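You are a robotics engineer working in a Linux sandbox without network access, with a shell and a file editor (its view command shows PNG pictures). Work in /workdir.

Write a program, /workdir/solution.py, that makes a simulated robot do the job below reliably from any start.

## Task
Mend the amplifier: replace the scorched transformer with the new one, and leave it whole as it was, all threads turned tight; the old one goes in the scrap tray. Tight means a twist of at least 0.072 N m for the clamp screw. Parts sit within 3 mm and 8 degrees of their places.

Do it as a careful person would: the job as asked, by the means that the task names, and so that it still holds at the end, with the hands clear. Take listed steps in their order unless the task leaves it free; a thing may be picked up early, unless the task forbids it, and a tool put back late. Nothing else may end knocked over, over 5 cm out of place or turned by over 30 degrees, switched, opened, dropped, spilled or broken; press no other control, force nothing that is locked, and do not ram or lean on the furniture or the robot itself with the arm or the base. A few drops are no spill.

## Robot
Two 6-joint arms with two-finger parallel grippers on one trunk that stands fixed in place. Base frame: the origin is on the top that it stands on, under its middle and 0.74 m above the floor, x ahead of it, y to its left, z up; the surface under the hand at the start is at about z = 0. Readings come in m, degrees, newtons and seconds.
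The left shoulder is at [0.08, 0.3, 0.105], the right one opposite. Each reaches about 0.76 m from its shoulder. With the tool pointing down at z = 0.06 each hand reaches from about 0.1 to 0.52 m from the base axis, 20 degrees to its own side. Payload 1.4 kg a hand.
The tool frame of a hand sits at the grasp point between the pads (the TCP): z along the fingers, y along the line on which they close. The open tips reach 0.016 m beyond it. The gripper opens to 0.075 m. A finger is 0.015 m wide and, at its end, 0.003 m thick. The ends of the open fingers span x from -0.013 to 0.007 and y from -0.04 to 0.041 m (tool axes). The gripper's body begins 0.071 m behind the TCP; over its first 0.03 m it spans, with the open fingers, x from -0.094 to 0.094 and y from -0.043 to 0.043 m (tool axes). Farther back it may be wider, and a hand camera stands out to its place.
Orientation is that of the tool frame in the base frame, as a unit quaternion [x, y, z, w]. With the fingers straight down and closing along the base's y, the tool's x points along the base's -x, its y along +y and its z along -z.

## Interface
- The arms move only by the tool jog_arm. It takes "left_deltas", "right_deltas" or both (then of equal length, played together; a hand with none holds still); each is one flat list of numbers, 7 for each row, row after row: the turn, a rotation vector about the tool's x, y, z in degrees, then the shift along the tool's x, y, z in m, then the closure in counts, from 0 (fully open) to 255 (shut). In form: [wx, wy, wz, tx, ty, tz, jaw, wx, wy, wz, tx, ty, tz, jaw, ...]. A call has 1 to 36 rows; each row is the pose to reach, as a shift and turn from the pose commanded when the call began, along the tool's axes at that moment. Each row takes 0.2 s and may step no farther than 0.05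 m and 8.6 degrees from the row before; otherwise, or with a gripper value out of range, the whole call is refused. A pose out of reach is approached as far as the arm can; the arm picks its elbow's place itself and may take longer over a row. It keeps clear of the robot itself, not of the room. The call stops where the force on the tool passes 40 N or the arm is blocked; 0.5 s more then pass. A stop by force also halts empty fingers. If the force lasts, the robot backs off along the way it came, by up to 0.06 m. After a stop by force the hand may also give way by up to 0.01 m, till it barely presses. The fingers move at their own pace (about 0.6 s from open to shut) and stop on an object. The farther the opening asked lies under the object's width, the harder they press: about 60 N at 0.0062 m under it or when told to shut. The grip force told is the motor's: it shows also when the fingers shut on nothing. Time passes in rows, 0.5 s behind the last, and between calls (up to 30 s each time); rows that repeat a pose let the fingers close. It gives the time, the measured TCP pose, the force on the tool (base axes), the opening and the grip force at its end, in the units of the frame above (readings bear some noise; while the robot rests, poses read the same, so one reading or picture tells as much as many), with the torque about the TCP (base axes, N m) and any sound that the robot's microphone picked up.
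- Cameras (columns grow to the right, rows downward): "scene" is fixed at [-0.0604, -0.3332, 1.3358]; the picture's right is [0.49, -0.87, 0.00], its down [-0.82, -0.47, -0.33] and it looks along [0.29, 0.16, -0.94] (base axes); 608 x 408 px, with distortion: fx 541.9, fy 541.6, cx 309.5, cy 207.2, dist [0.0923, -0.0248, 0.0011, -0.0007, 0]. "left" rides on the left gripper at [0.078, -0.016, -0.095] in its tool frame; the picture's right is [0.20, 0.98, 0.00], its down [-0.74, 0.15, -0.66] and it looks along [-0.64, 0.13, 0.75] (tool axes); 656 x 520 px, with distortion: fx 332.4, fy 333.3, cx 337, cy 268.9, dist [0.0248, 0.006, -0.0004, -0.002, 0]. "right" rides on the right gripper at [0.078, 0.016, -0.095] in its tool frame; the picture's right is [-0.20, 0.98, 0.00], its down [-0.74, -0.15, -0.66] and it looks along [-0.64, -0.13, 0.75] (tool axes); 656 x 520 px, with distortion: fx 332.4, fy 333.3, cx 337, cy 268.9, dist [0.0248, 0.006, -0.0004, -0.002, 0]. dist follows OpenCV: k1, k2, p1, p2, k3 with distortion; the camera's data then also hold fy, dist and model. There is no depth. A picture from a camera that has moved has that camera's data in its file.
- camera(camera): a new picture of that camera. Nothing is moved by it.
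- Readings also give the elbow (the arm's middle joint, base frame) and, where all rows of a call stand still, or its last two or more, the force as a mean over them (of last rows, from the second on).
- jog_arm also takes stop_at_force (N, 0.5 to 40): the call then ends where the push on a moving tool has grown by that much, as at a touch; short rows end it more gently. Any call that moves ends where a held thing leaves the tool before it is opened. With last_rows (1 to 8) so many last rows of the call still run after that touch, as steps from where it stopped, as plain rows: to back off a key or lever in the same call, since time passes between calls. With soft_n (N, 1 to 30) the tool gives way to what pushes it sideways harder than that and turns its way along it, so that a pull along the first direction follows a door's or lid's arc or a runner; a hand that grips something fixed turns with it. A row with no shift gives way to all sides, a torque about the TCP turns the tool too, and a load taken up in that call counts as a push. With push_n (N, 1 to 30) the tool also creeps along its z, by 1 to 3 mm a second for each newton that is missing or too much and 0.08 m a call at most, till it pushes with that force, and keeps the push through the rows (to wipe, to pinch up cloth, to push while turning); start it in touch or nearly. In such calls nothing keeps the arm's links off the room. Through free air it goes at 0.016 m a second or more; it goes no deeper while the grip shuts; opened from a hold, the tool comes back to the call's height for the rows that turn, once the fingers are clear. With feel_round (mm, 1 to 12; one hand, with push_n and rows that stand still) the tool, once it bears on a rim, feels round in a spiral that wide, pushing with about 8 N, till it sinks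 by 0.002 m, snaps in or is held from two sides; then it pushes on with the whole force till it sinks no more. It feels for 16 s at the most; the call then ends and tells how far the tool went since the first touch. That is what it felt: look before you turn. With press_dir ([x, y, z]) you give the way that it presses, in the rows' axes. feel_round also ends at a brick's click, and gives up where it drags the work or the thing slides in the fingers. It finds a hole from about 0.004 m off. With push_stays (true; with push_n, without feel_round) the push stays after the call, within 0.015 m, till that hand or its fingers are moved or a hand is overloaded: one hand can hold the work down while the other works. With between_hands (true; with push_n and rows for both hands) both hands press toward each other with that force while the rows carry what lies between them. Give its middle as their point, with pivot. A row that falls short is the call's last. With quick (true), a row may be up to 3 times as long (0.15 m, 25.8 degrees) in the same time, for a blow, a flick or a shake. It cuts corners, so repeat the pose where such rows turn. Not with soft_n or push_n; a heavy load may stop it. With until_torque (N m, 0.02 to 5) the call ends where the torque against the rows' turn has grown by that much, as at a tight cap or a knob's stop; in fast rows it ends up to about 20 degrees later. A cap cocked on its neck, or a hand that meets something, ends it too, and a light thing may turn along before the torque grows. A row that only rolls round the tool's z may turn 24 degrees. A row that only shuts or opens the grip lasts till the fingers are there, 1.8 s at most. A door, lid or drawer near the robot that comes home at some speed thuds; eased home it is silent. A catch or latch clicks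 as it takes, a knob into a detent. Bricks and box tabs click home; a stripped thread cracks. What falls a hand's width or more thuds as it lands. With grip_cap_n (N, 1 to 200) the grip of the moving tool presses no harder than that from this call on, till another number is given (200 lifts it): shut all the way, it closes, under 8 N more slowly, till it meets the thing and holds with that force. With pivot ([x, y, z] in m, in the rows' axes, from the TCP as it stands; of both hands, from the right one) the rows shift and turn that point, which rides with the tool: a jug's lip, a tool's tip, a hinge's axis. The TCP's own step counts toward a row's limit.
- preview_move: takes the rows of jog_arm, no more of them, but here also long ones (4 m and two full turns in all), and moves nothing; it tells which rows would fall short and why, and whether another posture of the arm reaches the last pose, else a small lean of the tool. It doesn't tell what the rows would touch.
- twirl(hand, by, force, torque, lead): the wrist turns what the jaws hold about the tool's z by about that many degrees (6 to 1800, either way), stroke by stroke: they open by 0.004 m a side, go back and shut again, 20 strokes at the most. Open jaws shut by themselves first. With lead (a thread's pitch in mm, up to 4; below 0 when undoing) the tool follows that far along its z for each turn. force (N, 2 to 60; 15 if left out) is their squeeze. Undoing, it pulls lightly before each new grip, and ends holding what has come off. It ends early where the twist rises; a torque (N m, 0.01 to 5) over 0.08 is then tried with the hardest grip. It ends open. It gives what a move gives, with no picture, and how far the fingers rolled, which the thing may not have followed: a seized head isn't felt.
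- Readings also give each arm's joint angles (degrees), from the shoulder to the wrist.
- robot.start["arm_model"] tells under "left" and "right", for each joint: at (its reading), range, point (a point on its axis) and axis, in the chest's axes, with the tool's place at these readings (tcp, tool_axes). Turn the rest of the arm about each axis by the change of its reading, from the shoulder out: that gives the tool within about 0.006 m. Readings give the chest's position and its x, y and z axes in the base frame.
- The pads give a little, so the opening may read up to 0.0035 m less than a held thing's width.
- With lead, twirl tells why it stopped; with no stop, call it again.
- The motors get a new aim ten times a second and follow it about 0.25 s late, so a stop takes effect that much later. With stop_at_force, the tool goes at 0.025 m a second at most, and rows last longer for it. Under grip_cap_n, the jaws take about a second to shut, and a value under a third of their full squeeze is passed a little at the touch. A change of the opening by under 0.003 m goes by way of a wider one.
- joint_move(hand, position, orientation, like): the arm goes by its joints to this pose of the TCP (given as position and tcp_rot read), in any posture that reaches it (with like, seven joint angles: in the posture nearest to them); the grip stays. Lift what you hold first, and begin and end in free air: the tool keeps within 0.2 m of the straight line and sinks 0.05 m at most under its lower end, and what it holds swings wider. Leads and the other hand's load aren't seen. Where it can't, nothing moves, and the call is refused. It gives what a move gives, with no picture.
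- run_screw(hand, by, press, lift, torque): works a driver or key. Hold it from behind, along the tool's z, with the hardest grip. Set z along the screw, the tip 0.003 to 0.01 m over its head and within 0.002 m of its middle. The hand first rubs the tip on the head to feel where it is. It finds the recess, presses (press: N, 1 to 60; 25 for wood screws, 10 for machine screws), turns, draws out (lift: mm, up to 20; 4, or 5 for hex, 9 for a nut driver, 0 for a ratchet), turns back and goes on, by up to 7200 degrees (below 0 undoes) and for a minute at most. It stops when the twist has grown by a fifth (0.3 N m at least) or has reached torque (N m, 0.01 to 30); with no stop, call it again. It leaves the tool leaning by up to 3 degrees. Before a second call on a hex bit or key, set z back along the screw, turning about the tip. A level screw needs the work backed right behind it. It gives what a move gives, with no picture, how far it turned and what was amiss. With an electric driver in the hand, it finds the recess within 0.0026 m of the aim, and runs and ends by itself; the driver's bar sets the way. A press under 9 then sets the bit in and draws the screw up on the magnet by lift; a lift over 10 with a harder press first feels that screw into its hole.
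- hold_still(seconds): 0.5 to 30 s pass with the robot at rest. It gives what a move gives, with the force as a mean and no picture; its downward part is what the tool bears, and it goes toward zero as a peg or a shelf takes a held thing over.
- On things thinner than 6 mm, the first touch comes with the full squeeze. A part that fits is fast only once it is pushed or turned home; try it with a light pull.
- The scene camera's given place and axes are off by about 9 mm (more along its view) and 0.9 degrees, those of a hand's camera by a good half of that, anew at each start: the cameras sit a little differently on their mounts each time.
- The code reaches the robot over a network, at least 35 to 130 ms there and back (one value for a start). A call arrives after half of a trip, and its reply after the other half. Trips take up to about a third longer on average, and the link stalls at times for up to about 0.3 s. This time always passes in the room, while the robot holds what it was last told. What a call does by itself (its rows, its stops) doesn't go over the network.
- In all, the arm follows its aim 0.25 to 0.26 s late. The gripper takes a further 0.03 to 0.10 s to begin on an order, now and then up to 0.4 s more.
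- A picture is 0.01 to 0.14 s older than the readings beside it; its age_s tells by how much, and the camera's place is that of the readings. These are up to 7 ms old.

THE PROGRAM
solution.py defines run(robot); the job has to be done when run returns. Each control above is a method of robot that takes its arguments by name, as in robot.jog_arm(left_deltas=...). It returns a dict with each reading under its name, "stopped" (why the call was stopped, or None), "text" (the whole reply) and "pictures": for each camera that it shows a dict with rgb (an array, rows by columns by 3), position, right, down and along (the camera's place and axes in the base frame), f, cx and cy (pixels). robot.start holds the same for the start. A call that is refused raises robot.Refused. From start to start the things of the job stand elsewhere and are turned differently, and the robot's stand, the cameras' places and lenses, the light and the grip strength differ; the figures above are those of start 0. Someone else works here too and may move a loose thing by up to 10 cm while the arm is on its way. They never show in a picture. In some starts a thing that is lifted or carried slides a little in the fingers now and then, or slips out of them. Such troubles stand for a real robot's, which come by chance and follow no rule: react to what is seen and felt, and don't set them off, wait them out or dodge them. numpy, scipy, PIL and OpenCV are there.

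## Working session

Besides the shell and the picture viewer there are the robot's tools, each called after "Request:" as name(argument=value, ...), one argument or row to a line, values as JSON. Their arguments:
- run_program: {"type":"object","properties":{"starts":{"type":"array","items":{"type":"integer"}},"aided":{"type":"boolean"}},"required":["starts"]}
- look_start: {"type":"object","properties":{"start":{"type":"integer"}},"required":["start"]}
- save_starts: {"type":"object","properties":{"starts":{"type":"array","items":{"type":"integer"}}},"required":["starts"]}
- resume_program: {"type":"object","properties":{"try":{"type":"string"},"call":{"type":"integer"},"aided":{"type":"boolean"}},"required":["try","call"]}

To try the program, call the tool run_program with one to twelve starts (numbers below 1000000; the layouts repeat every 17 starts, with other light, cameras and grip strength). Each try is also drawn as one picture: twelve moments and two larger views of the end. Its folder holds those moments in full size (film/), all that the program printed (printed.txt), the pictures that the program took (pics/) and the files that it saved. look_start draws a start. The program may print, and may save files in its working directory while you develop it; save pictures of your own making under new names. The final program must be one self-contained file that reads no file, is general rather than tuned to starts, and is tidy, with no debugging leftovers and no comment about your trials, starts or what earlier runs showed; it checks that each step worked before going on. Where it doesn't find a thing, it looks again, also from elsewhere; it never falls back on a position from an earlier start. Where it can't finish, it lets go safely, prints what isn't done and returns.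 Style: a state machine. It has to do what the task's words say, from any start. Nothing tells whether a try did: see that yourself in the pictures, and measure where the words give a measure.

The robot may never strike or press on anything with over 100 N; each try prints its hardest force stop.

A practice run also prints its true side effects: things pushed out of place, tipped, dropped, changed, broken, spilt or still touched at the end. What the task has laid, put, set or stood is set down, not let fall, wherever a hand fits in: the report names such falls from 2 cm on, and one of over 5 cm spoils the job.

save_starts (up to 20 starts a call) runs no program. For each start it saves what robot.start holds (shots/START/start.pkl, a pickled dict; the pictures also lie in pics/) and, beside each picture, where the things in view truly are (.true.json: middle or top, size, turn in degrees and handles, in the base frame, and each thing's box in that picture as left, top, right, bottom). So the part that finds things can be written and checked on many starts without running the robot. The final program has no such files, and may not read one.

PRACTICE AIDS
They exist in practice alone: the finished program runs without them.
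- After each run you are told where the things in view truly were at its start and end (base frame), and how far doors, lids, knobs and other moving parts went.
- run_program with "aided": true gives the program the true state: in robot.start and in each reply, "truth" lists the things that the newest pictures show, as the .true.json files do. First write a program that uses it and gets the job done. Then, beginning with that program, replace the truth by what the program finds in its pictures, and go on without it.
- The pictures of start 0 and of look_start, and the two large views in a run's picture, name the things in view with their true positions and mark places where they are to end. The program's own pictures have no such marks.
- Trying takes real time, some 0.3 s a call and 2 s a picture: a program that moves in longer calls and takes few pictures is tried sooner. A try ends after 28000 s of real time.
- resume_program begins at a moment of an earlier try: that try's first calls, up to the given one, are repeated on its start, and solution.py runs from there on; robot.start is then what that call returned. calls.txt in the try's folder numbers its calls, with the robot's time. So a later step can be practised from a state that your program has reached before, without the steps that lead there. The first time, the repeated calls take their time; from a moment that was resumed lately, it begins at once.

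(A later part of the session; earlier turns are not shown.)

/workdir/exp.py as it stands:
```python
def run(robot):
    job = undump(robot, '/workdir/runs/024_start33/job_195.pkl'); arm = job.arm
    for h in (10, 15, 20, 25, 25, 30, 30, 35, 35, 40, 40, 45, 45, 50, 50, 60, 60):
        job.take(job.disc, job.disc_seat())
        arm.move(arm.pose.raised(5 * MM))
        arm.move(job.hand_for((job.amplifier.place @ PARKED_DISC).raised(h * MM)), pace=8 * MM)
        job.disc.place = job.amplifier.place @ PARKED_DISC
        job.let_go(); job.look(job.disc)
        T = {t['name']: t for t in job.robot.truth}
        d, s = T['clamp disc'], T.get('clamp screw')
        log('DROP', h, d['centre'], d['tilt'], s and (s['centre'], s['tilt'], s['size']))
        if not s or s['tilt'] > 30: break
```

```bash
cd /workdir && ls && wc -l core.py shapes.py things.py arm.py job.py devlib.py exp.py && cat job.py
```

```text
arm.py
bak
core.py
devlib.py
dv.py
ed.py
exp.py
job.py
mk
mont.py
old
pics
runs
s1.py
s2.py
s3.py
s4.py
s5.py
s6.py
s7.py
sec
shapes.py
shots
solution.py
start0
t1.py
t2.py
t3.py
t4.py
t5.py
things.py
view
  311 core.py
  141 shapes.py
  189 things.py
  199 arm.py
  464 job.py
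   81 devlib.py
   12 exp.py
 1397 total


# --------------------------------------------------------------------------- the job

CLEAR_HEIGHT = 0.085
GENTLE = 15
PARKED_DISC = level([-0.062, -0.042, DISC_ON_DECK])
HEAD_WIDTH = 7.6 * MM
HEAD_OPENING = 18 * MM
LEAD = 0.8 * MM
STROKES_TO_UNDO = 11
SPARE_STROKES = 3
TIGHT = 0.072
MOST_VISITS = 7

# Where to look from: the hand's distance and bearing from the shoulder, and how far it is turned aside.
LOOKOUTS = [(distance, bearing * DEG, turn * DEG) for turn in (0, 70, -70)
            for distance, bearing in ((0.21, 15), (0.35, 56), (0.26, -25), (0.21, 55), (0.33, 15), (0.35, -20))]


class State(Enum):
    SURVEY = "find the parts"
    LOOSEN = "undo the clamp screw"
    LIFT_DISC = "lift the clamp disc off"
    PARK_DISC = "lay the clamp disc aside"
    LIFT_OLD = "lift the scorched transformer out"
    SCRAP_OLD = "lay the scorched transformer in the scrap tray"
    LIFT_NEW = "pick up the new transformer"
    SEAT_NEW = "plug the new transformer in"
    RETAKE_DISC = "pick the clamp disc up again"
    SEAT_DISC = "put the clamp disc back"
    TIGHTEN = "turn the clamp screw tight"
    DONE = "done"


class Job:
    """The state machine. Each state is a method that checks its own result and names the next state.

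    A state that runs into trouble is entered anew, after a search for whatever went missing.
    """

    def __init__(self, robot):
        self.robot, self.arm = robot, Arm(robot, "right")
        self.amplifier, self.tray, self.disc = Amplifier(), Tray(), Disc()
        self.old, self.new = Transformer("scorched transformer", True), Transformer("new transformer", False)
        self.part, self.in_hand, self.taken_from = None, None, None
        self.tip = TIP
        self.strokes_in = STROKES_TO_UNDO

    def run(self, state=State.SURVEY):
        visits = dict.fromkeys(State, 0)
        while state is not State.DONE and visits[state] < MOST_VISITS:
            visits[state] += 1
            try:
                self.recover()
                state = getattr(self, state.name.lower())()
            except (Trouble, self.robot.Refused) as trouble:
                print(f"While trying to {state.value}: {trouble}.")
        self.withdraw()
        left = list(State)[list(State).index(state):-1]
        print("Not done: " + "; ".join(step.value for step in left) + "." if left else "The amplifier is mended.")

    def recover(self):
        if self.part and not self.held:
            self.part.place, self.part.lost, self.part = self.arm.pose @ self.in_hand, True, None
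        for thing in (self.amplifier, self.tray, self.new, self.old, self.disc):
            if thing.lost and thing.place:
                self.find(thing)

    # ---- states

    def survey(self):
        self.clear_left_hand()
        if not self.arm.find_mount([Picture(self.robot.start["pictures"]["right"])]):
            self.arm.swing(self.lookout(*LOOKOUTS[0]))
            if not self.arm.find_mount([self.arm.take_picture()]):
                raise Trouble("the fingers don't show in the hand's camera")
        self.find(self.amplifier, self.tray, self.new)
        for height, turn in ((0.13, -30), (0.12, 35), (0.10, 0)):
            self.disc.place, self.old.place = self.disc_seat(), self.ring_seat()
            self.arm.swing(self.over_post(height, turn * DEG))
            self.see(self.amplifier)
        self.see(self.disc)
        self.touch_disc()
        return State.LOOSEN

    def loosen(self):
        self.come_over_screw()
        self.undo_screw()
        return State.LIFT_DISC

    def lift_disc(self):
        if self.held is not self.disc:
            if self.strokes_in and self.disc.sits_at(self.disc_seat()):
                return State.LOOSEN
            self.take(self.disc, self.amplifier.place @ PARKED_DISC)
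            self.strokes_in = SPARE_STROKES
            self.arm.move(self.arm.pose.raised(14 * MM), pace=3 * MM, stop_at_force=GENTLE)
            self.look()
            if np.linalg.norm(self.disc.place.p - self.disc_seat().p) < 6 * MM:
                self.arm.move(self.hand_for(self.disc_seat()))
                self.let_go()
                raise Trouble("the screw still holds the disc")
        self.strokes_in = 0
        return State.PARK_DISC

    def park_disc(self):
        if self.held is not self.disc:
            return State.LIFT_DISC
        self.set_down(lambda: self.amplifier.place @ PARKED_DISC)
        return State.LIFT_OLD

    def lift_old(self):
        if self.held is not self.old:
            self.find(self.tray)
            if self.in_tray(self.old.place):
                return State.LIFT_NEW
            self.take(self.old, lean=21)
        self.arm.move(self.arm.pose.raised(0.035), pace=5 * MM)
        return State.SCRAP_OLD

    def scrap_old(self):
        if self.held is not self.old:
            return State.LIFT_OLD
        spot = self.choose_tray_spot()
        self.set_down(lambda: self.tray.place @ spot, self.tray)
        return State.LIFT_NEW if self.in_tray(self.old.place) else State.LIFT_OLD

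    def lift_new(self):
        if self.held is not self.new:
            self.find(self.new)
            if self.new.sits_at(self.ring_seat()):
                return State.RETAKE_DISC
            if self.choose_grasp(self.new, self.ring_seat()) is None:
                self.turn_round(self.new)
            self.take(self.new, self.ring_seat())
        self.arm.move(self.arm.pose.raised(0.035), pace=5 * MM)
        return State.SEAT_NEW

    def seat_new(self):
        if self.held is not self.new:
            return State.LIFT_NEW
        self.insert(self.ring_seat, rims=(24 * MM, 8 * MM))
        return State.RETAKE_DISC

    def retake_disc(self):
        if self.held is not self.disc:
            if self.disc.sits_at(self.disc_seat()):
                return State.TIGHTEN
            self.take(self.disc, self.disc_seat())
        self.arm.move(self.arm.pose.raised(0.02), pace=5 * MM)
        return State.SEAT_DISC

    def seat_disc(self):
        if self.held is not self.disc:
            return State.RETAKE_DISC
        self.insert(self.disc_seat, rims=(6 * MM,))
        return State.TIGHTEN

    def tighten(self):
        """Turn until the twist stops two strokes running; a short plain one then takes up the spring-back."""
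        self.come_over_screw()
        stops = 0
        while stops < 2 and self.strokes_in < 2 * STROKES_TO_UNDO:
            if self.stroke(-180 * DEG, 52, until_torque=1.5 * TIGHT):
                stops += 1
            else:
                stops, self.strokes_in = 0, self.strokes_in + 1
        if stops < 2 or self.strokes_in < STROKES_TO_UNDO - 4:
            print("The screw's thread has not caught right.")
            self.undo_screw()
            self.take(self.disc, self.disc_seat())
            return State.RETAKE_DISC
        self.stroke(-50 * DEG, 52)
        self.arm.move(self.arm.pose.raised(0.02))
        self.see(self.amplifier, self.disc)
        if not self.disc.sits_at(self.disc_seat()):
            raise Trouble("the disc doesn't sit right")
        return State.DONE

    # ---- places

    def ring_seat(self):
        return self.amplifier.place.raised(DECK)

    def disc_seat(self):
        return self.amplifier.place.raised(DISC_TOP)

    def over_post(self, height, turn=0.0):
        post = self.amplifier.place.p
        return hand_down(post + height * UP, self.arm.kinematics.bearing(post) + turn)

    def lookout(self, distance, bearing, turn=0.0):
        shoulder = self.arm.kinematics.points[0] * [1, 1, 0]
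        return hand_down(shoulder + rot(bearing * UP) @ [distance, 0, 0.15], bearing + turn)

    def in_tray(self, place):
        points = (self.tray.place.inv @ place)(self.old.hull)
        return (np.abs(points[:, :2]) < TRAY[1, :2] * MM).all() and points[:, 2].min() < TRAY_FLOOR + 12 * MM

    # ---- looking

    @property
    def held(self):
        return self.part if self.arm.held_width else None

    def look(self, *wanted):
        """Take a picture and bring the beliefs up to date. Gives those wanted things that it doesn't show."""
        picture = self.arm.take_picture()
        if self.held:
            fit = self.held.track(picture, self.arm.pose @ self.in_hand, sure_share=0.65)
            self.in_hand = self.arm.pose.inv @ fit.pose if fit else self.in_hand
            picture.hide((self.arm.mount.inv @ self.in_hand)(self.held.hull))
        self.arm.hide_fingers(picture)
        parts = [part for part in (self.disc, self.old, self.new) if part.place and part is not self.held]
        for thing in dict.fromkeys([self.amplifier, *wanted]):
            view = picture.without([part.place(part.hull) for part in parts if thing not in parts and not part.lost])
            fit = thing.place and thing.track(view, thing.place, thing.SURE_SHARE if thing in wanted else 0)
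            if thing in wanted:
                fit = fit or thing.search(view)
                thing.lost = fit is None
            if fit and thing is self.amplifier:
                self.arm.learn(picture, fit)
                thing.place, picture.camera = self.arm.gauge, self.arm.pose @ self.arm.mount
            elif fit:
                thing.believe(fit.pose, picture.camera.p)
        if self.held:
            self.held.place = self.arm.pose @ self.in_hand
        return [thing for thing in wanted if thing.lost]

    def see(self, *things):
        """Look at things that should be in view and should not have moved."""
        before = [thing.place for thing in things]
        for thing in self.look(*things):
            raise Trouble(f"the {thing.name} is not to be seen")
        for thing, place in zip(things, before):
            if np.linalg.norm(thing.place.p - place.p) > 0.025:
                raise Trouble(f"the {thing.name} has moved")

    def find(self, *things):
        """Look for things from over their believed places, and then from all over the bench."""
        lookouts = []
        for place in [thing.place for thing in things if thing.place]:
            distance = np.linalg.norm((place.p - self.arm.kinematics.points[0])[:2])
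            lookouts.append((np.clip(distance - 0.05, 0.18, 0.4), self.arm.kinematics.bearing(place.p)))
        for lookout in lookouts + LOOKOUTS:
            self.travel(self.lookout(*lookout))
            things = self.look(*things)
            if not things:
                return
        raise Trouble(f"the {things[0].name} is nowhere to be seen")

    # ---- planning

    def comfort(self, hand):
        """1 where the hand has ample room at this pose, within its joints' ranges and from the amplifier."""
        fingers = np.array(finger_corners(FULL_OPENING))
        edges = np.linspace(fingers[:, 1:], fingers[:, :-1], 6).reshape(-1, 3)
        points = (self.amplifier.place.inv @ hand)(np.vstack([edges, CAMERA_BODY]))
        gap = min(np.maximum(low - points, points - high).max(1).min() for low, high in AMPLIFIER_BOXES)
        return min(1, gap / (5 * MM), self.arm.room(hand) / (10 * DEG), self.arm.room(hand.raised(0.035)) / (5 * DEG))

    def choose_grasp(self, part, goal=None, lean=0):
        """The grasp that best suits both the part's place and its goal; None if none will do.

        Off the amplifier, the hand had better not jut out beyond the part, where something may stand upright.
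        """
        choices = []
        for grasp, awkwardness in part.grasps(lean):
            comfort = min(self.comfort(place @ grasp) for place in (part.place, goal or part.place))
            if part.place.p[2] < DECK - 4 * MM:
                jut = (((part.place @ grasp)(HAND_BODY) - part.place.p) @ [1, 0, -0.5]).max()
                awkwardness += 12 * max(jut - 0.05, 0)
            if comfort > 0.2:
                choices.append((comfort - awkwardness, grasp))
        return max(choices, key=lambda choice: choice[0])[1] if choices else None

    def choose_tray_spot(self):
        """How the held transformer is to touch down, in the tray's frame: tilted only if the reach asks it."""
        tips = self.in_hand.inv(np.vstack([finger[1:5] for finger in finger_corners(FULL_OPENING)]))
        bearing = self.arm.kinematics.bearing(self.tray.place.p) - self.tray.place.yaw
        choices = []
        for tilt in np.arange(0, 13, 3) * DEG:
            for turn in np.arange(-45, 46, 15) * DEG:
                turned = rot((bearing + turn) * UP) @ rot([0, -tilt, 0]) @ rot(-heading_of(self.in_hand.inv) * UP)
                points = np.vstack([self.old.hull, tips]) @ turned.T
                for x, y in np.mgrid[-36:37:12, -60:61:12].reshape(2, -1).T * MM:
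                    margin = (TRAY[1, :2] * MM - np.abs(points[:, :2] + [x, y])).min()
                    if margin > 10 * MM:
                        spot = Pose([x, y, TRAY_FLOOR - points[:, 2].min()], turned)
                        comfort = self.comfort(self.tray.place @ spot @ self.in_hand.inv)
                        if comfort > 0.3:
                            choices.append((comfort + 30 * min(margin, 0.025) - tilt - 0.1 * abs(turn), spot))
            if max([worth for worth, _ in choices], default=0) > 1.2:
                break
        if not choices:
            raise Trouble("the tray is out of reach")
        return max(choices, key=lambda choice: choice[0])[1]

    # ---- moving

    def hand_for(self, place):
        """The hand's pose that has the held part at this place, tipped about its foot if the reach asks it."""
        foot = self.in_hand(self.part.hull[:, 2].min() * UP)
        return self.arm.within_reach(place @ self.in_hand.inv, foot)

    def travel(self, goal):
        """Go, high enough to clear everything, to over this pose."""
        here = self.arm.pose
        lowest = (here @ self.in_hand)(self.held.hull)[:, 2].min() if self.held else here.p[2] - TIP
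        height = here.p[2] + CLEAR_HEIGHT - lowest
        if lowest < CLEAR_HEIGHT - 5 * MM:
            self.arm.move(self.arm.within_reach(here.raised(CLEAR_HEIGHT - lowest)))
        self.arm.swing(goal.raised(max(0, height - goal.p[2])))

    def settle(self, goal, tolerance, *watched):
        """Bring the hand to a pose that is worked out anew from each picture, more leniently with each try."""
        for leniency in (1, 1.2, 1.5, 1.8, 2.1, 2.5):
            self.arm.move(goal(), pace=8 * MM, rests=1, stop_at_force=GENTLE)
            self.see(*watched)
            miss = goal().minus(self.arm.pose) / leniency
            if (np.abs(miss[:3]) < tolerance).all() and np.linalg.norm(miss[3:]) < 2.5 * DEG:
                return
        raise Trouble("the hand doesn't get where it should")

    def take(self, part, goal=None, lean=0):
        grasp = self.choose_grasp(part, goal, lean)
        if grasp is None:
            part.lost = True
            raise Trouble(f"there is no way to take the {part.name}")
        self.travel(part.place @ grasp)
        self.arm.open(min(FULL_OPENING, part.width + 16 * MM))
        self.see(part)
        if self.comfort(part.place @ grasp) <= 0:
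            raise Trouble(f"the {part.name} has moved")
        self.settle(lambda: part.place.raised(part.depth + 10 * MM) @ grasp, 3 * MM, part)
        self.settle(lambda: part.place @ grasp, part.grasp_slack, part)
        self.part, self.in_hand, self.taken_from = part, self.arm.pose.inv @ part.place, part.place
        if not self.arm.shut(part.squeeze, part.width):
            self.let_go()
            raise Trouble(f"the fingers missed the {part.name}")
        self.look()

    def let_go(self):
        part, self.part = self.part, None
        self.arm.open(min(FULL_OPENING, part.width + 12 * MM))
        self.arm.move(self.arm.within_reach(self.arm.pose.raised(part.depth + 15 * MM)), pace=0.01)

    def set_down(self, place, *watched):
        part = self.held
        self.travel(self.hand_for(place()))
        self.see(*watched)
        self.settle(lambda: self.hand_for(place().raised(0.033 if watched else 0.02)), 4 * MM, *watched)
        self.settle(lambda: self.hand_for(place().raised(-1.5 * MM)), (3 * MM, 3 * MM, 6 * MM))
        self.let_go()
        self.see(part)

    def turn_round(self, part):
        """Set a transformer down again, turned so that one grasp suits both it and its seat."""
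        for turn in (60, -60, 100, -100):
            turned = level(part.place.p, part.place.yaw + turn * DEG)
            if self.choose_grasp(part, turned):
                self.take(part, turned)
                self.set_down(lambda: turned)
                return

    def insert(self, seat, rims):
        """Lower the held part past the rims that it could catch on, at these heights, and press it home."""
        part = self.held
        self.travel(self.hand_for(seat()))
        self.see(self.amplifier)
        if not all(self.pass_rim(seat, rim) for rim in rims):
            self.arm.move(self.hand_for(seat().raised(rims[0] + 8 * MM)), pace=5 * MM)
            if self.comfort(seat() @ self.in_hand.inv) < 0.3:
                self.set_down(lambda: self.taken_from)
            raise Trouble(f"the {part.name} doesn't go in")
        self.arm.move(self.hand_for(seat().raised(-2 * MM)), pace=2 * MM, rests=2, stop_at_force=GENTLE)
        self.let_go()
        self.see(self.amplifier, part)
        if not part.sits_at(seat()):
            raise Trouble(f"the {part.name} doesn't sit right")

    def pass_rim(self, seat, rim):
        """Line the part up and lower it lightly: at first straight, then circling. Tells whether it got past."""
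        for radius in (0, 3 * MM, 3 * MM):
            self.settle(lambda: self.hand_for(seat().raised(rim + 3.5 * MM)), (0.7 * MM, 0.7 * MM, 2 * MM),
                        self.amplifier)
            way = helix(radius, rim + 0.5 * MM, rim - 4.5 * MM)[::1 if radius else 3]
            self.arm.follow([self.hand_for(seat() @ Pose(point)) for point in way], stop_at_force=GENTLE)
            self.see(self.amplifier)
            if self.held.place.p[2] < seat().p[2] + rim - 2.3 * MM:
                return True
        return False

    def clear_left_hand(self):
        """Draw the idle hand back and aside, away from the tray."""
        turn = Rotation.from_quat(self.robot.start["left_tcp_rot"]).as_matrix()
        shift = turn.T @ [-0.06, 0.12, 0.02]
        self.robot.jog_arm(left_deltas=[float(v) for k in range(1, 7) for v in (0, 0, 0, *shift * k / 6, 0)])

    def withdraw(self):
        """Put back whatever is still held, and take the hand away."""
        try:
            if self.held:
                self.set_down(lambda: self.taken_from)
        except (Trouble, self.robot.Refused):
            if self.held:
                self.let_go()
        self.arm.open(min(FULL_OPENING, self.arm.opening + 10 * MM))
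        self.travel(self.lookout(0.25, 0))

    # ---- the screw

    def at_screw(self, gap, turn=0.0):
        """The hand's pose with its tips this far over the disc."""
        return self.over_post(DISC_TOP + self.tip + gap, turn)

    def touch_disc(self):
        """Rest the tips on the disc, to learn how far they reach."""
        self.arm.open(0.03)
        self.settle(lambda: self.at_screw(8 * MM), 1 * MM, self.amplifier)
        self.arm.move(self.at_screw(-4 * MM), pace=2 * MM, rests=2, stop_at_force=GENTLE)
        self.see(self.amplifier)
        reach = self.arm.pose.p[2] - DISC_TOP
        self.arm.move(self.at_screw(10 * MM))
        if abs(reach - TIP) > 3 * MM:
            raise Trouble("the disc is not at the height at which it was seen")
        self.tip = reach

    def come_over_screw(self):
        if np.linalg.norm(self.at_screw(0).minus(self.arm.pose)[:2]) > 0.01:
            self.travel(self.at_screw(0))
            self.see(self.amplifier)
        self.arm.open(HEAD_OPENING)
        self.settle(lambda: self.at_screw(12 * MM), 2 * MM, self.amplifier)

    def undo_screw(self):
        """The first strokes need a hard grip; the rest are made with a light one."""
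        for stroke in range(self.strokes_in):
            self.stroke(180 * DEG, 52 if stroke < 2 else 20)
            self.strokes_in -= 1
        self.arm.move(self.arm.pose.raised(0.02))

    def stroke(self, angle, squeeze, **options):
        """Take the screw's head and turn it by this angle about the vertical. Tells whether it resisted."""
        gap, start = 0.8 * MM, -angle / 2
        now = wrap(heading_of(self.arm.pose) - heading_of(self.at_screw(0)))
        height = max(3 * MM, self.arm.pose.p[2] - self.at_screw(0).p[2])
        self.arm.follow([self.at_screw(height, turn) for turn in np.linspace(now, start, 10)], quick=True)
        self.see(self.amplifier)
        self.settle(lambda: self.at_screw(gap, start), (1.5 * MM, 1.5 * MM, 0.6 * MM), self.amplifier)
        if not self.arm.shut(squeeze, HEAD_WIDTH):
            self.arm.open(HEAD_OPENING)
            raise Trouble("the fingers missed the screw's head")
        turns = np.linspace(0, angle, round(abs(angle) / (7.5 * DEG)) + 1)[1:]
        stopped = self.arm.follow([self.at_screw(gap + LEAD * turn / (2 * np.pi), start + turn) for turn in turns],
                                  **options)
        resisted = stopped and self.arm.opening > HEAD_WIDTH - 2 * MM
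        self.arm.open(HEAD_OPENING)
        return resisted


def run(robot):
    Job(robot).run()
```

```bash
cd /workdir && cat things.py arm.py
```

```text
# --------------------------------------------------------------------------- finding things

# Colours, as lower and upper bounds on log(red / green), log(blue / green) and log(green).
BRASS = (-0.08, -1.5, 3.8), (0.28, -0.4, 9)
BOARD_GREEN = (-1.5, -1.5, 0), (-0.3, -0.33, 9)
BLUE = (-2.0, 0.15, 0), (-0.15, 2.0, 9)
ORANGE = (0.42, -2.5, 0), (1.3, -0.55, 9)
RED = (0.3, -0.55, 0), (2.5, 0.25, 9)
BLACK = (-0.1, -0.45, 0), (0.7, 0.3, 4.45)
GREY = (-0.09, -0.22, 0), (0.24, 0.15, 9)
STEEL = (-0.1, -0.3, 4.5), (0.25, 0.15, 9)

CELL = 4 * MM
BENCH = np.stack(np.meshgrid(np.arange(0.04, 0.62, CELL), np.arange(-0.78, 0.4, CELL), [0.0]), -1)[:, :, 0]


def likeness(picture, colour, points):
    """How much of a colour, from 0 to 1, the picture shows at each point of a grid in space."""
    points = picture.camera.inv(points)
    pixels = picture.project(points)
    red, green, blue = np.moveaxis(np.log(picture.sample(pixels) + 5), -1, 0)
    values = np.dstack([red - green, blue - green, green])
    amount = np.clip(0.5 + np.minimum(values - colour[0], colour[1] - values).min(2) / 0.15, 0, 1)
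    return amount * picture.shows(pixels) * (points[..., 2] > 0.02)


class Patch:
    """A level patch of one colour on a thing: a rectangle with rounded corners, in millimetres."""

    def __init__(self, colour, centre, half_sides=(0, 0), rounding=0):
        self.colour, self.centre, self.half_sides, self.rounding = colour, np.array(centre), half_sides, rounding

    def kernel(self, yaw):
        """Weights that reward the colour on the patch and punish it in a band around."""
        reach = int((np.hypot(*(np.abs(self.centre[:2]) + self.half_sides)) + self.rounding + 16) * MM / CELL)
        steps = np.arange(-reach, reach + 1) * CELL / MM
        points = np.dstack(np.meshgrid(steps, steps)) @ rot(yaw * UP)[:2, :2] - self.centre[:2]
        distance = np.linalg.norm(np.maximum(np.abs(points) - self.half_sides, 0), axis=2) - self.rounding
        inside, band = distance <= 0, (distance > 3) & (distance < 16)
        return inside / inside.sum() - band / band.sum()


class Thing:
    """Something on the bench. `place` is where it was last seen; it is `lost` until it is seen again."""

    SPREAD = FEWEST_HITS = LEAST_SHARE = None
    NEARNESS = 1
    SURE_SHARE = 0.85
    REFIT_GAIN = 1.25
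    SYMMETRY = 360 * DEG

    def __init__(self, name, outline, patches, rest_height=0.0):
        self.name, self.outline, self.patches, self.rest_height = name, outline, patches, rest_height
        self.place, self.lost = None, False

    def believe(self, pose, eye):
        """Take this pose for its place, in whichever of its like turns is nearest to the former belief."""
        turns = round(wrap(self.place.yaw - pose.yaw) / self.SYMMETRY) if self.place else 0
        self.place = pose @ level((0, 0, 0), turns * self.SYMMETRY)

    def fit(self, picture, guess, reaches=(8, 5, 3, 3), nearness=1):
        return Fit([(picture, picture.camera)], self.outline, guess, self.SPREAD * nearness, reaches)

    def refit(self, picture, guess):
        """Fit it from a rough guess."""
        return self.fit(picture, guess, (30, 20, 12, 8, 5, 3, 3))

    def fits_around(self, picture, guess):
        return [self.refit(picture, guess)]

    def is_good(self, fit, fewest_hits):
        return fit.hits >= fewest_hits and fit.share >= self.LEAST_SHARE and fit.pose.p[2] > -0.02

    def track(self, picture, guess, sure_share):
        """Fit it near where it should be. A fit of less than the sure share is made again, more widely."""
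        fit = self.fit(picture, guess, nearness=self.NEARNESS)
        if fit.share < sure_share:
            other = self.refit(picture, guess)
            if other.hits > self.REFIT_GAIN * fit.hits:
                fit = other
        return fit if self.is_good(fit, 0.7 * self.FEWEST_HITS) else None

    def search(self, picture):
        """Fit it anywhere on the bench, trying the places where its colours show."""
        views = [likeness(picture, patch.colour, BENCH + (self.rest_height + patch.centre[2] * MM) * UP)
                 for patch in self.patches]
        yaws = np.arange(0, 360, 8) * DEG
        scores = np.array([np.mean([cv2.filter2D(view, -1, patch.kernel(yaw), borderType=cv2.BORDER_CONSTANT)
                                    for view, patch in zip(views, self.patches)], 0) for yaw in yaws])
        fits = []
        for _ in range(3):
            best, row, column = np.unravel_index(scores.argmax(), scores.shape)
            if scores[best, row, column] < 0.1:
                break
            fits += self.fits_around(picture, level(BENCH[row, column] + self.rest_height * UP, yaws[best]))
            scores[:, np.linalg.norm(BENCH - BENCH[row, column], axis=2) < 0.04] = 0
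        return max([fit for fit in fits if self.is_good(fit, self.FEWEST_HITS)], key=lambda fit: fit.hits, default=None)


class Part(Thing):
    """A thing that the hand takes."""

    width = squeeze = grasp_height = grasp_slack = top = headings = best_heading = hull = None

    @property
    def depth(self):
        """How far the fingertips reach down past its top."""
        return self.top - self.grasp_height + TIP

    def sits_at(self, seat):
        miss = seat.inv @ self.place
        turn = miss.yaw - self.SYMMETRY * round(miss.yaw / self.SYMMETRY)
        return np.linalg.norm(miss.p) < 3 * MM and max(miss.tilt, abs(turn)) < 5 * DEG

    def grasps(self, best_lean):
        """Poses of the hand in the part's frame, each with how awkward it is."""
        return [(hand_down(self.grasp_height * UP, heading * DEG, lean * DEG),
                 0.1 * abs(wrap((heading - self.best_heading) * DEG)) + 0.01 * abs(lean - best_lean))
                for heading in self.headings for lean in (0, 7, 14, 21)]


class Transformer(Part):
    SPREAD = np.r_[np.full(3, 0.01), 6 * DEG, 6 * DEG, 15 * DEG]
    FEWEST_HITS, LEAST_SHARE, SURE_SHARE, REFIT_GAIN = 50, 0.62, 1, 1.02
    width, top, squeeze = 57.6 * MM, 30 * MM, 40
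    grasp_height, grasp_slack = 24 * MM, 2 * MM
    headings, best_heading = [*range(135, 226, 15), *range(-30, 31, 10)], 165
    hull = np.vstack([cylinder(29, 0, 30), MM * np.array([[47, y, z] for y in (-10, 10) for z in (5, 22)])])

    def __init__(self, name, scorched):
        patches = [Patch(BLACK if scorched else ORANGE, (0, 0, 20), rounding=29), Patch(GREY, (39, 0, 18), (7, 9))]
        super().__init__(name, partial(transformer_outline, scorched=scorched), patches, 9 * MM)

    def refit(self, picture, guess):
        """The ring is fitted first; then the plug is tried wherever something grey stands out from it."""
        ring = self.fit(picture, guess, (30, 20, 12, 8, 5)).pose
        turns = [ring @ level((0, 0, 0), turn * DEG) for turn in range(0, 360, 2)]
        top = MM * np.mgrid[34:47:3, -8:9:2, 21:22].reshape(3, -1).T
        beside = MM * np.mgrid[34:47:3, -14:15:28, 21:22].reshape(3, -1).T
        score = (likeness(picture, GREY, np.array([turn(top) for turn in turns])).mean(1)
                 - 0.5 * likeness(picture, GREY, np.array([turn(beside) for turn in turns])).mean(1))
        tries = [self.fit(picture, turns[best], (3, 3)) for best in np.argsort(-score)[:18]]
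        return self.fit(picture, max(tries, key=lambda fit: fit.hits).pose, (4, 3, 3))


class Disc(Part):
    SPREAD = spread(0.01, 2 * DEG)
    FEWEST_HITS, LEAST_SHARE, SYMMETRY = 32, 0.5, 1 * DEG
    width, top, squeeze = 47 * MM, 8 * MM, 50
    grasp_height, grasp_slack = TIP - 5.7 * MM, (2 * MM, 2 * MM, 1 * MM)
    headings, best_heading = range(0, 360, 15), 135
    hull = cylinder(24, -14, 4)

    def __init__(self):
        super().__init__("clamp disc", disc_outline, [Patch(STEEL, (0, 0, 0), rounding=23)], 30 * MM)

    def believe(self, pose, eye):
        """Its rim tends to look too small, so near a height at which it rests it is taken to be at that height."""
        for height, below, above in ((DISC_ON_DECK, 6 * MM, 6 * MM), (DISC_TOP, 3 * MM, 1 * MM)):
            if -below < pose.p[2] - height < above and pose.tilt < 4 * DEG:
                pose = level(eye + (pose.p - eye) * (height - eye[2]) / (pose.p[2] - eye[2]), pose.yaw)
        super().believe(pose, eye)


class Amplifier(Thing):
    SPREAD, NEARNESS = spread(0.02, 3 * DEG), 0.15
    FEWEST_HITS, LEAST_SHARE = 64, 0.6

    def __init__(self):
        super().__init__("amplifier", amplifier_outline, [
            Patch(BRASS, (35, 8, 22), (130, 85)), Patch(BOARD_GREEN, (112, 8, 25), (42, 70)),
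            Patch(BLUE, (119, 53, 55), (16, 0), 10)])


class Tray(Thing):
    SPREAD = np.r_[0.03, 0.03, 0.003, 1.5 * DEG, 1.5 * DEG, 10 * DEG]
    FEWEST_HITS, LEAST_SHARE, SYMMETRY = 50, 0.75, 180 * DEG

    def __init__(self):
        super().__init__("scrap tray", tray_outline, [Patch(RED, (0, 0, 18), TRAY[1, :2])])

    def fits_around(self, picture, guess):
        """With part of it out of view, its long and short sides are easily mixed up."""
        tray = self.refit(picture, guess)
        offset = (TRAY[1, 1] - TRAY[1, 0]) * MM
        others = [tray.pose @ level((x, y, 0), 90 * DEG) for x in (-offset, offset) for y in (-offset, offset)]
        return [tray] + [self.refit(picture, level(other.p * [1, 1, 0], other.yaw)) for other in others]


# --------------------------------------------------------------------------- the arm

FULL_OPENING = 0.075
SHUT = 255
PLAY = np.array([0.12, 0.02, 0.02, 0.04, 0.04, 0.04]) * DEG
SAG = np.array([0.0, -0.8, 0.8, -3.9, -3.0, 0.0]) * DEG
JOINT_PACE = np.array([4, 3, 3, 3, 4, 7]) * DEG
FINGERS_FROM_TCP = Pose(MM * np.array([0.4, 0.55, -2.5]))


class Trouble(Exception):
    """A step cannot go on as planned."""


def jaw_for(opening):
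    return float(np.clip(SHUT * (1 - opening / FULL_OPENING), 0, SHUT))


class Arm:
    """The working arm, with a running estimate of where its fingers truly are.

    The joints' readings are off by unknown amounts. A Kalman filter learns these from pictures of the
    amplifier. Its state: six joint offsets, six numbers of slack that fade as the arm moves on, and
    the amplifier's x, y and yaw.
    """

    SLACK = spread(0.7 * MM, 0.15 * DEG)

    def __init__(self, robot, hand):
        self.robot, self.hand = robot, hand
        self.kinematics = Kinematics(robot.start, hand)
        self.state = np.zeros(15)
        self.doubt = np.diag(np.r_[np.array([0.4, 0.7, 0.7, 1.5, 2.5, 3.0]) * DEG, self.SLACK, 1, 1, 1] ** 2)
        self.jaw, self.held_width, self.q, self.play = 0.0, 0.0, None, np.zeros(6)
        self.note(robot.start)
        self.mount = self.read.inv @ Picture(robot.start["pictures"][hand]).camera

    def note(self, reply):
        """Take in the readings of a reply."""
        self.read = Pose(reply[self.hand + "_position"], Rotation.from_quat(reply[self.hand + "_tcp_rot"]).as_matrix())
        self.opening = reply[self.hand + "_width"]
        angles = np.radians(reply[self.hand + "_joint angles"])[self.kinematics.joints]
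        q = self.kinematics.nearest(self.read, angles)[0]
        if self.q is not None:
            self.play = np.clip(self.play - (q - self.q), -PLAY, PLAY)
            kept = np.ones(15)
            kept[6:12] = 0.95 * np.exp(-np.abs(q - self.q).max() / (25 * DEG))
            self.state *= kept
            self.doubt = self.doubt * np.outer(kept, kept)
            self.doubt[6:12, 6:12] += np.diag((1 - kept[6:12] ** 2) * self.SLACK ** 2)
        self.q = q

    def _sag(self, q):
        return SAG * self.kinematics.forward(q, True)[1][2]

    def _true(self, state):
        q = self.q + state[:6] + self.play
        return (self.kinematics.forward(q + self._sag(q)) @ FINGERS_FROM_TCP).nudged(state[6:12])

    @property
    def pose(self):
        """Where the fingers are believed to be."""
        return self._true(self.state)

    @property
    def gauge(self):
        """Where the amplifier is believed to be."""
        return level([*self.state[12:14], 0], self.state[14])

    def joints_for(self, goal):
        """The joint readings at which the fingers would truly be at this pose; None if there are none."""
        q = self.kinematics.inverse(goal.nudged(-self.state[6:12]) @ FINGERS_FROM_TCP.inv)
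        if q is None:
            return None
        q -= self.state[:6] + self._sag(q)
        return q - np.clip(self.play - (q - self.q), -PLAY, PLAY)

    def solve(self, goal):
        q = self.joints_for(goal)
        if q is None:
            raise Trouble("a pose is out of the arm's reach")
        return q

    def room(self, goal):
        return self.kinematics.room(self.joints_for(goal))

    def within_reach(self, goal, pivot=(0, 0, 0)):
        """This pose, with the fingers swung outward about a point of the hand as far as the arm's reach asks."""
        outward = rot(self.kinematics.bearing(goal.p) * UP) @ [0, -1, 0]
        for tilt in np.arange(37) * DEG:
            tilted = Pose(goal(pivot), rot(outward * tilt) @ goal.R) @ Pose(pivot).inv
            if self.room(tilted) > 3 * DEG:
                return tilted
        raise Trouble("a pose is out of the arm's reach")

    def play_rows(self, aims, **options):
        """Run through these poses, given as the readings to reach. Tells whether that was cut short."""
        for first in range(0, len(aims), 36):
            rows = []
            for aim in aims[first:first + 36]:
                step = self.read.inv @ aim
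                rows += [*np.degrees(rotvec(step.R)), *step.p, self.jaw]
            reply = self.robot.jog_arm(**{self.hand + "_deltas": [float(v) for v in rows]}, **options)
            self.note(reply)
            if self.opening < self.held_width - 8 * MM:
                self.open(FULL_OPENING)
                raise Trouble("the load has slipped out of the fingers")
            if reply["stopped"]:
                return True
        return False

    def move(self, goal, pace=0.02, rests=0, **options):
        """Go straight to a pose, by `pace` metres a row."""
        q = self.solve(goal)
        step = self.kinematics.forward(q).minus(self.read)
        count = int(max(np.linalg.norm(step[:3]) / pace, np.linalg.norm(step[3:]) / (7 * DEG),
                        *np.abs(q - self.q) / JOINT_PACE)) + 1
        shares = [*np.arange(1, count + 1) / count, *[1] * rests]
        self.play_rows([self.read.nudged(step * share) for share in shares], **options)

    def swing(self, goal):
        """Go to a pose by the joints, which keeps every row within their ranges."""
        q = self.solve(self.within_reach(goal))
        fine = [self.kinematics.forward(self.q + share * (q - self.q)) for share in np.linspace(0, 1, 11)]
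        steps = np.array([b.minus(a) for a, b in zip(fine, fine[1:])])
        count = int(max(*10 * np.linalg.norm(steps[:, :3], axis=1) / 0.03,
                        *10 * np.linalg.norm(steps[:, 3:], axis=1) / (7 * DEG), *np.abs(q - self.q) / JOINT_PACE)) + 1
        shares = [*np.arange(1, count + 1) / count, 1, 1]
        if self.play_rows([self.kinematics.forward(self.q + share * (q - self.q)) for share in shares]):
            raise Trouble("the arm was stopped on its way")

    def follow(self, goals, **options):
        """Run through these poses of the fingers, one to a row."""
        return self.play_rows([self.kinematics.forward(self.solve(goal)) for goal in goals], **options)

    def open(self, opening):
        self.jaw, self.held_width = jaw_for(opening), 0.0
        self.play_rows([self.read])

    def shut(self, force, width):
        """Shut the fingers, and tell whether they then hold something of this width."""
        self.jaw = SHUT
        self.play_rows([self.read], grip_cap_n=force)
        self.held_width = width if abs(self.opening - width) < 3.5 * MM else 0.0
        return self.held_width > 0

    def take_picture(self):
        """A picture from the hand's camera, with the camera's believed pose."""
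        picture = Picture(self.robot.camera(camera=self.hand)["pictures"][self.hand])
        picture.camera = self.pose @ self.mount
        return picture

    def hide_fingers(self, picture):
        to_camera = self.mount.inv
        for corners, root in zip(finger_corners(self.opening), finger_corners(self.opening, [FINGER_ROOT] * 2)):
            picture.hide(to_camera(corners[:5]))
            picture.hide(to_camera(np.vstack([corners[[0, 4, 5]], root])))
        picture.hide(to_camera(PALM))

    def find_mount(self, pictures):
        """Measure how the camera sits on the hand from the outline of the open fingers."""
        picture, to_camera = pictures[0], self.mount.inv
        rows = finger_outline(self.mount.p, self.opening).rows
        pixels = picture.project(to_camera(rows[:, :3]))
        normals = unit(picture.project(to_camera(rows[:, :3] + 1e-4 * rows[:, 6:9])) - pixels)
        grid = MM * np.mgrid[-15:16, -15:16, -24:25:3].reshape(3, -1).T
        pixels = picture.project(to_camera(rows[:, :3]) + grid[:, None])
        score = 0
        for picture in pictures:
            shade = np.log(cv2.GaussianBlur(picture.smooth.mean(2), (0, 0), 1.5) + 10)
            rise = picture.sample(pixels + 2 * normals, shade) - picture.sample(pixels - 2 * normals, shade)
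            score = score + np.clip(rise, -0.15, 0.15).sum(1)
        fit = Fit([(picture, self.mount) for picture in pictures], lambda eye: finger_outline(eye, self.opening),
                  Pose(), spread(0.03, 0.15 * DEG), (6, 4, 3, 3), Pose(self.mount.R @ grid[score.argmax()]))
        if fit.share > 0.7:
            self.mount = fit.pose.inv @ self.mount
        return fit.share > 0.7

    def learn(self, picture, fit):
        """Update the filter with a fit of the amplifier in a picture just taken."""
        seen = picture.camera.inv @ fit.pose
        noise = np.linalg.inv(fit.information + np.eye(6)) + np.diag(spread(0.1 * MM, 0.03 * DEG) ** 2)

        def surprise(state):
            return (self._true(state) @ self.mount @ seen).minus(level([*state[12:14], 0], state[14]))

        if np.linalg.norm(surprise(self.state)[:2]) > 0.04 or abs(surprise(self.state)[5]) > 12 * DEG:
            self.state[12:] = *fit.pose.p[:2], fit.pose.yaw
            self.doubt[12:, 12:] += np.eye(3)
        miss = surprise(self.state)
        H = np.array([surprise(self.state + 1e-5 * axis) - miss for axis in np.eye(15)]).T * 1e5
        if miss @ np.linalg.solve(H @ self.doubt @ H.T + noise, miss) > 60:
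            self.doubt[6:, 6:] += np.diag(np.r_[4 * self.SLACK, 0.01, 0.01, 3 * DEG] ** 2)
        expected = H @ self.doubt @ H.T + noise
        gain = self.doubt @ H.T @ np.linalg.inv(expected)
        self.state -= gain @ miss
        self.doubt -= gain @ expected @ gain.T
```

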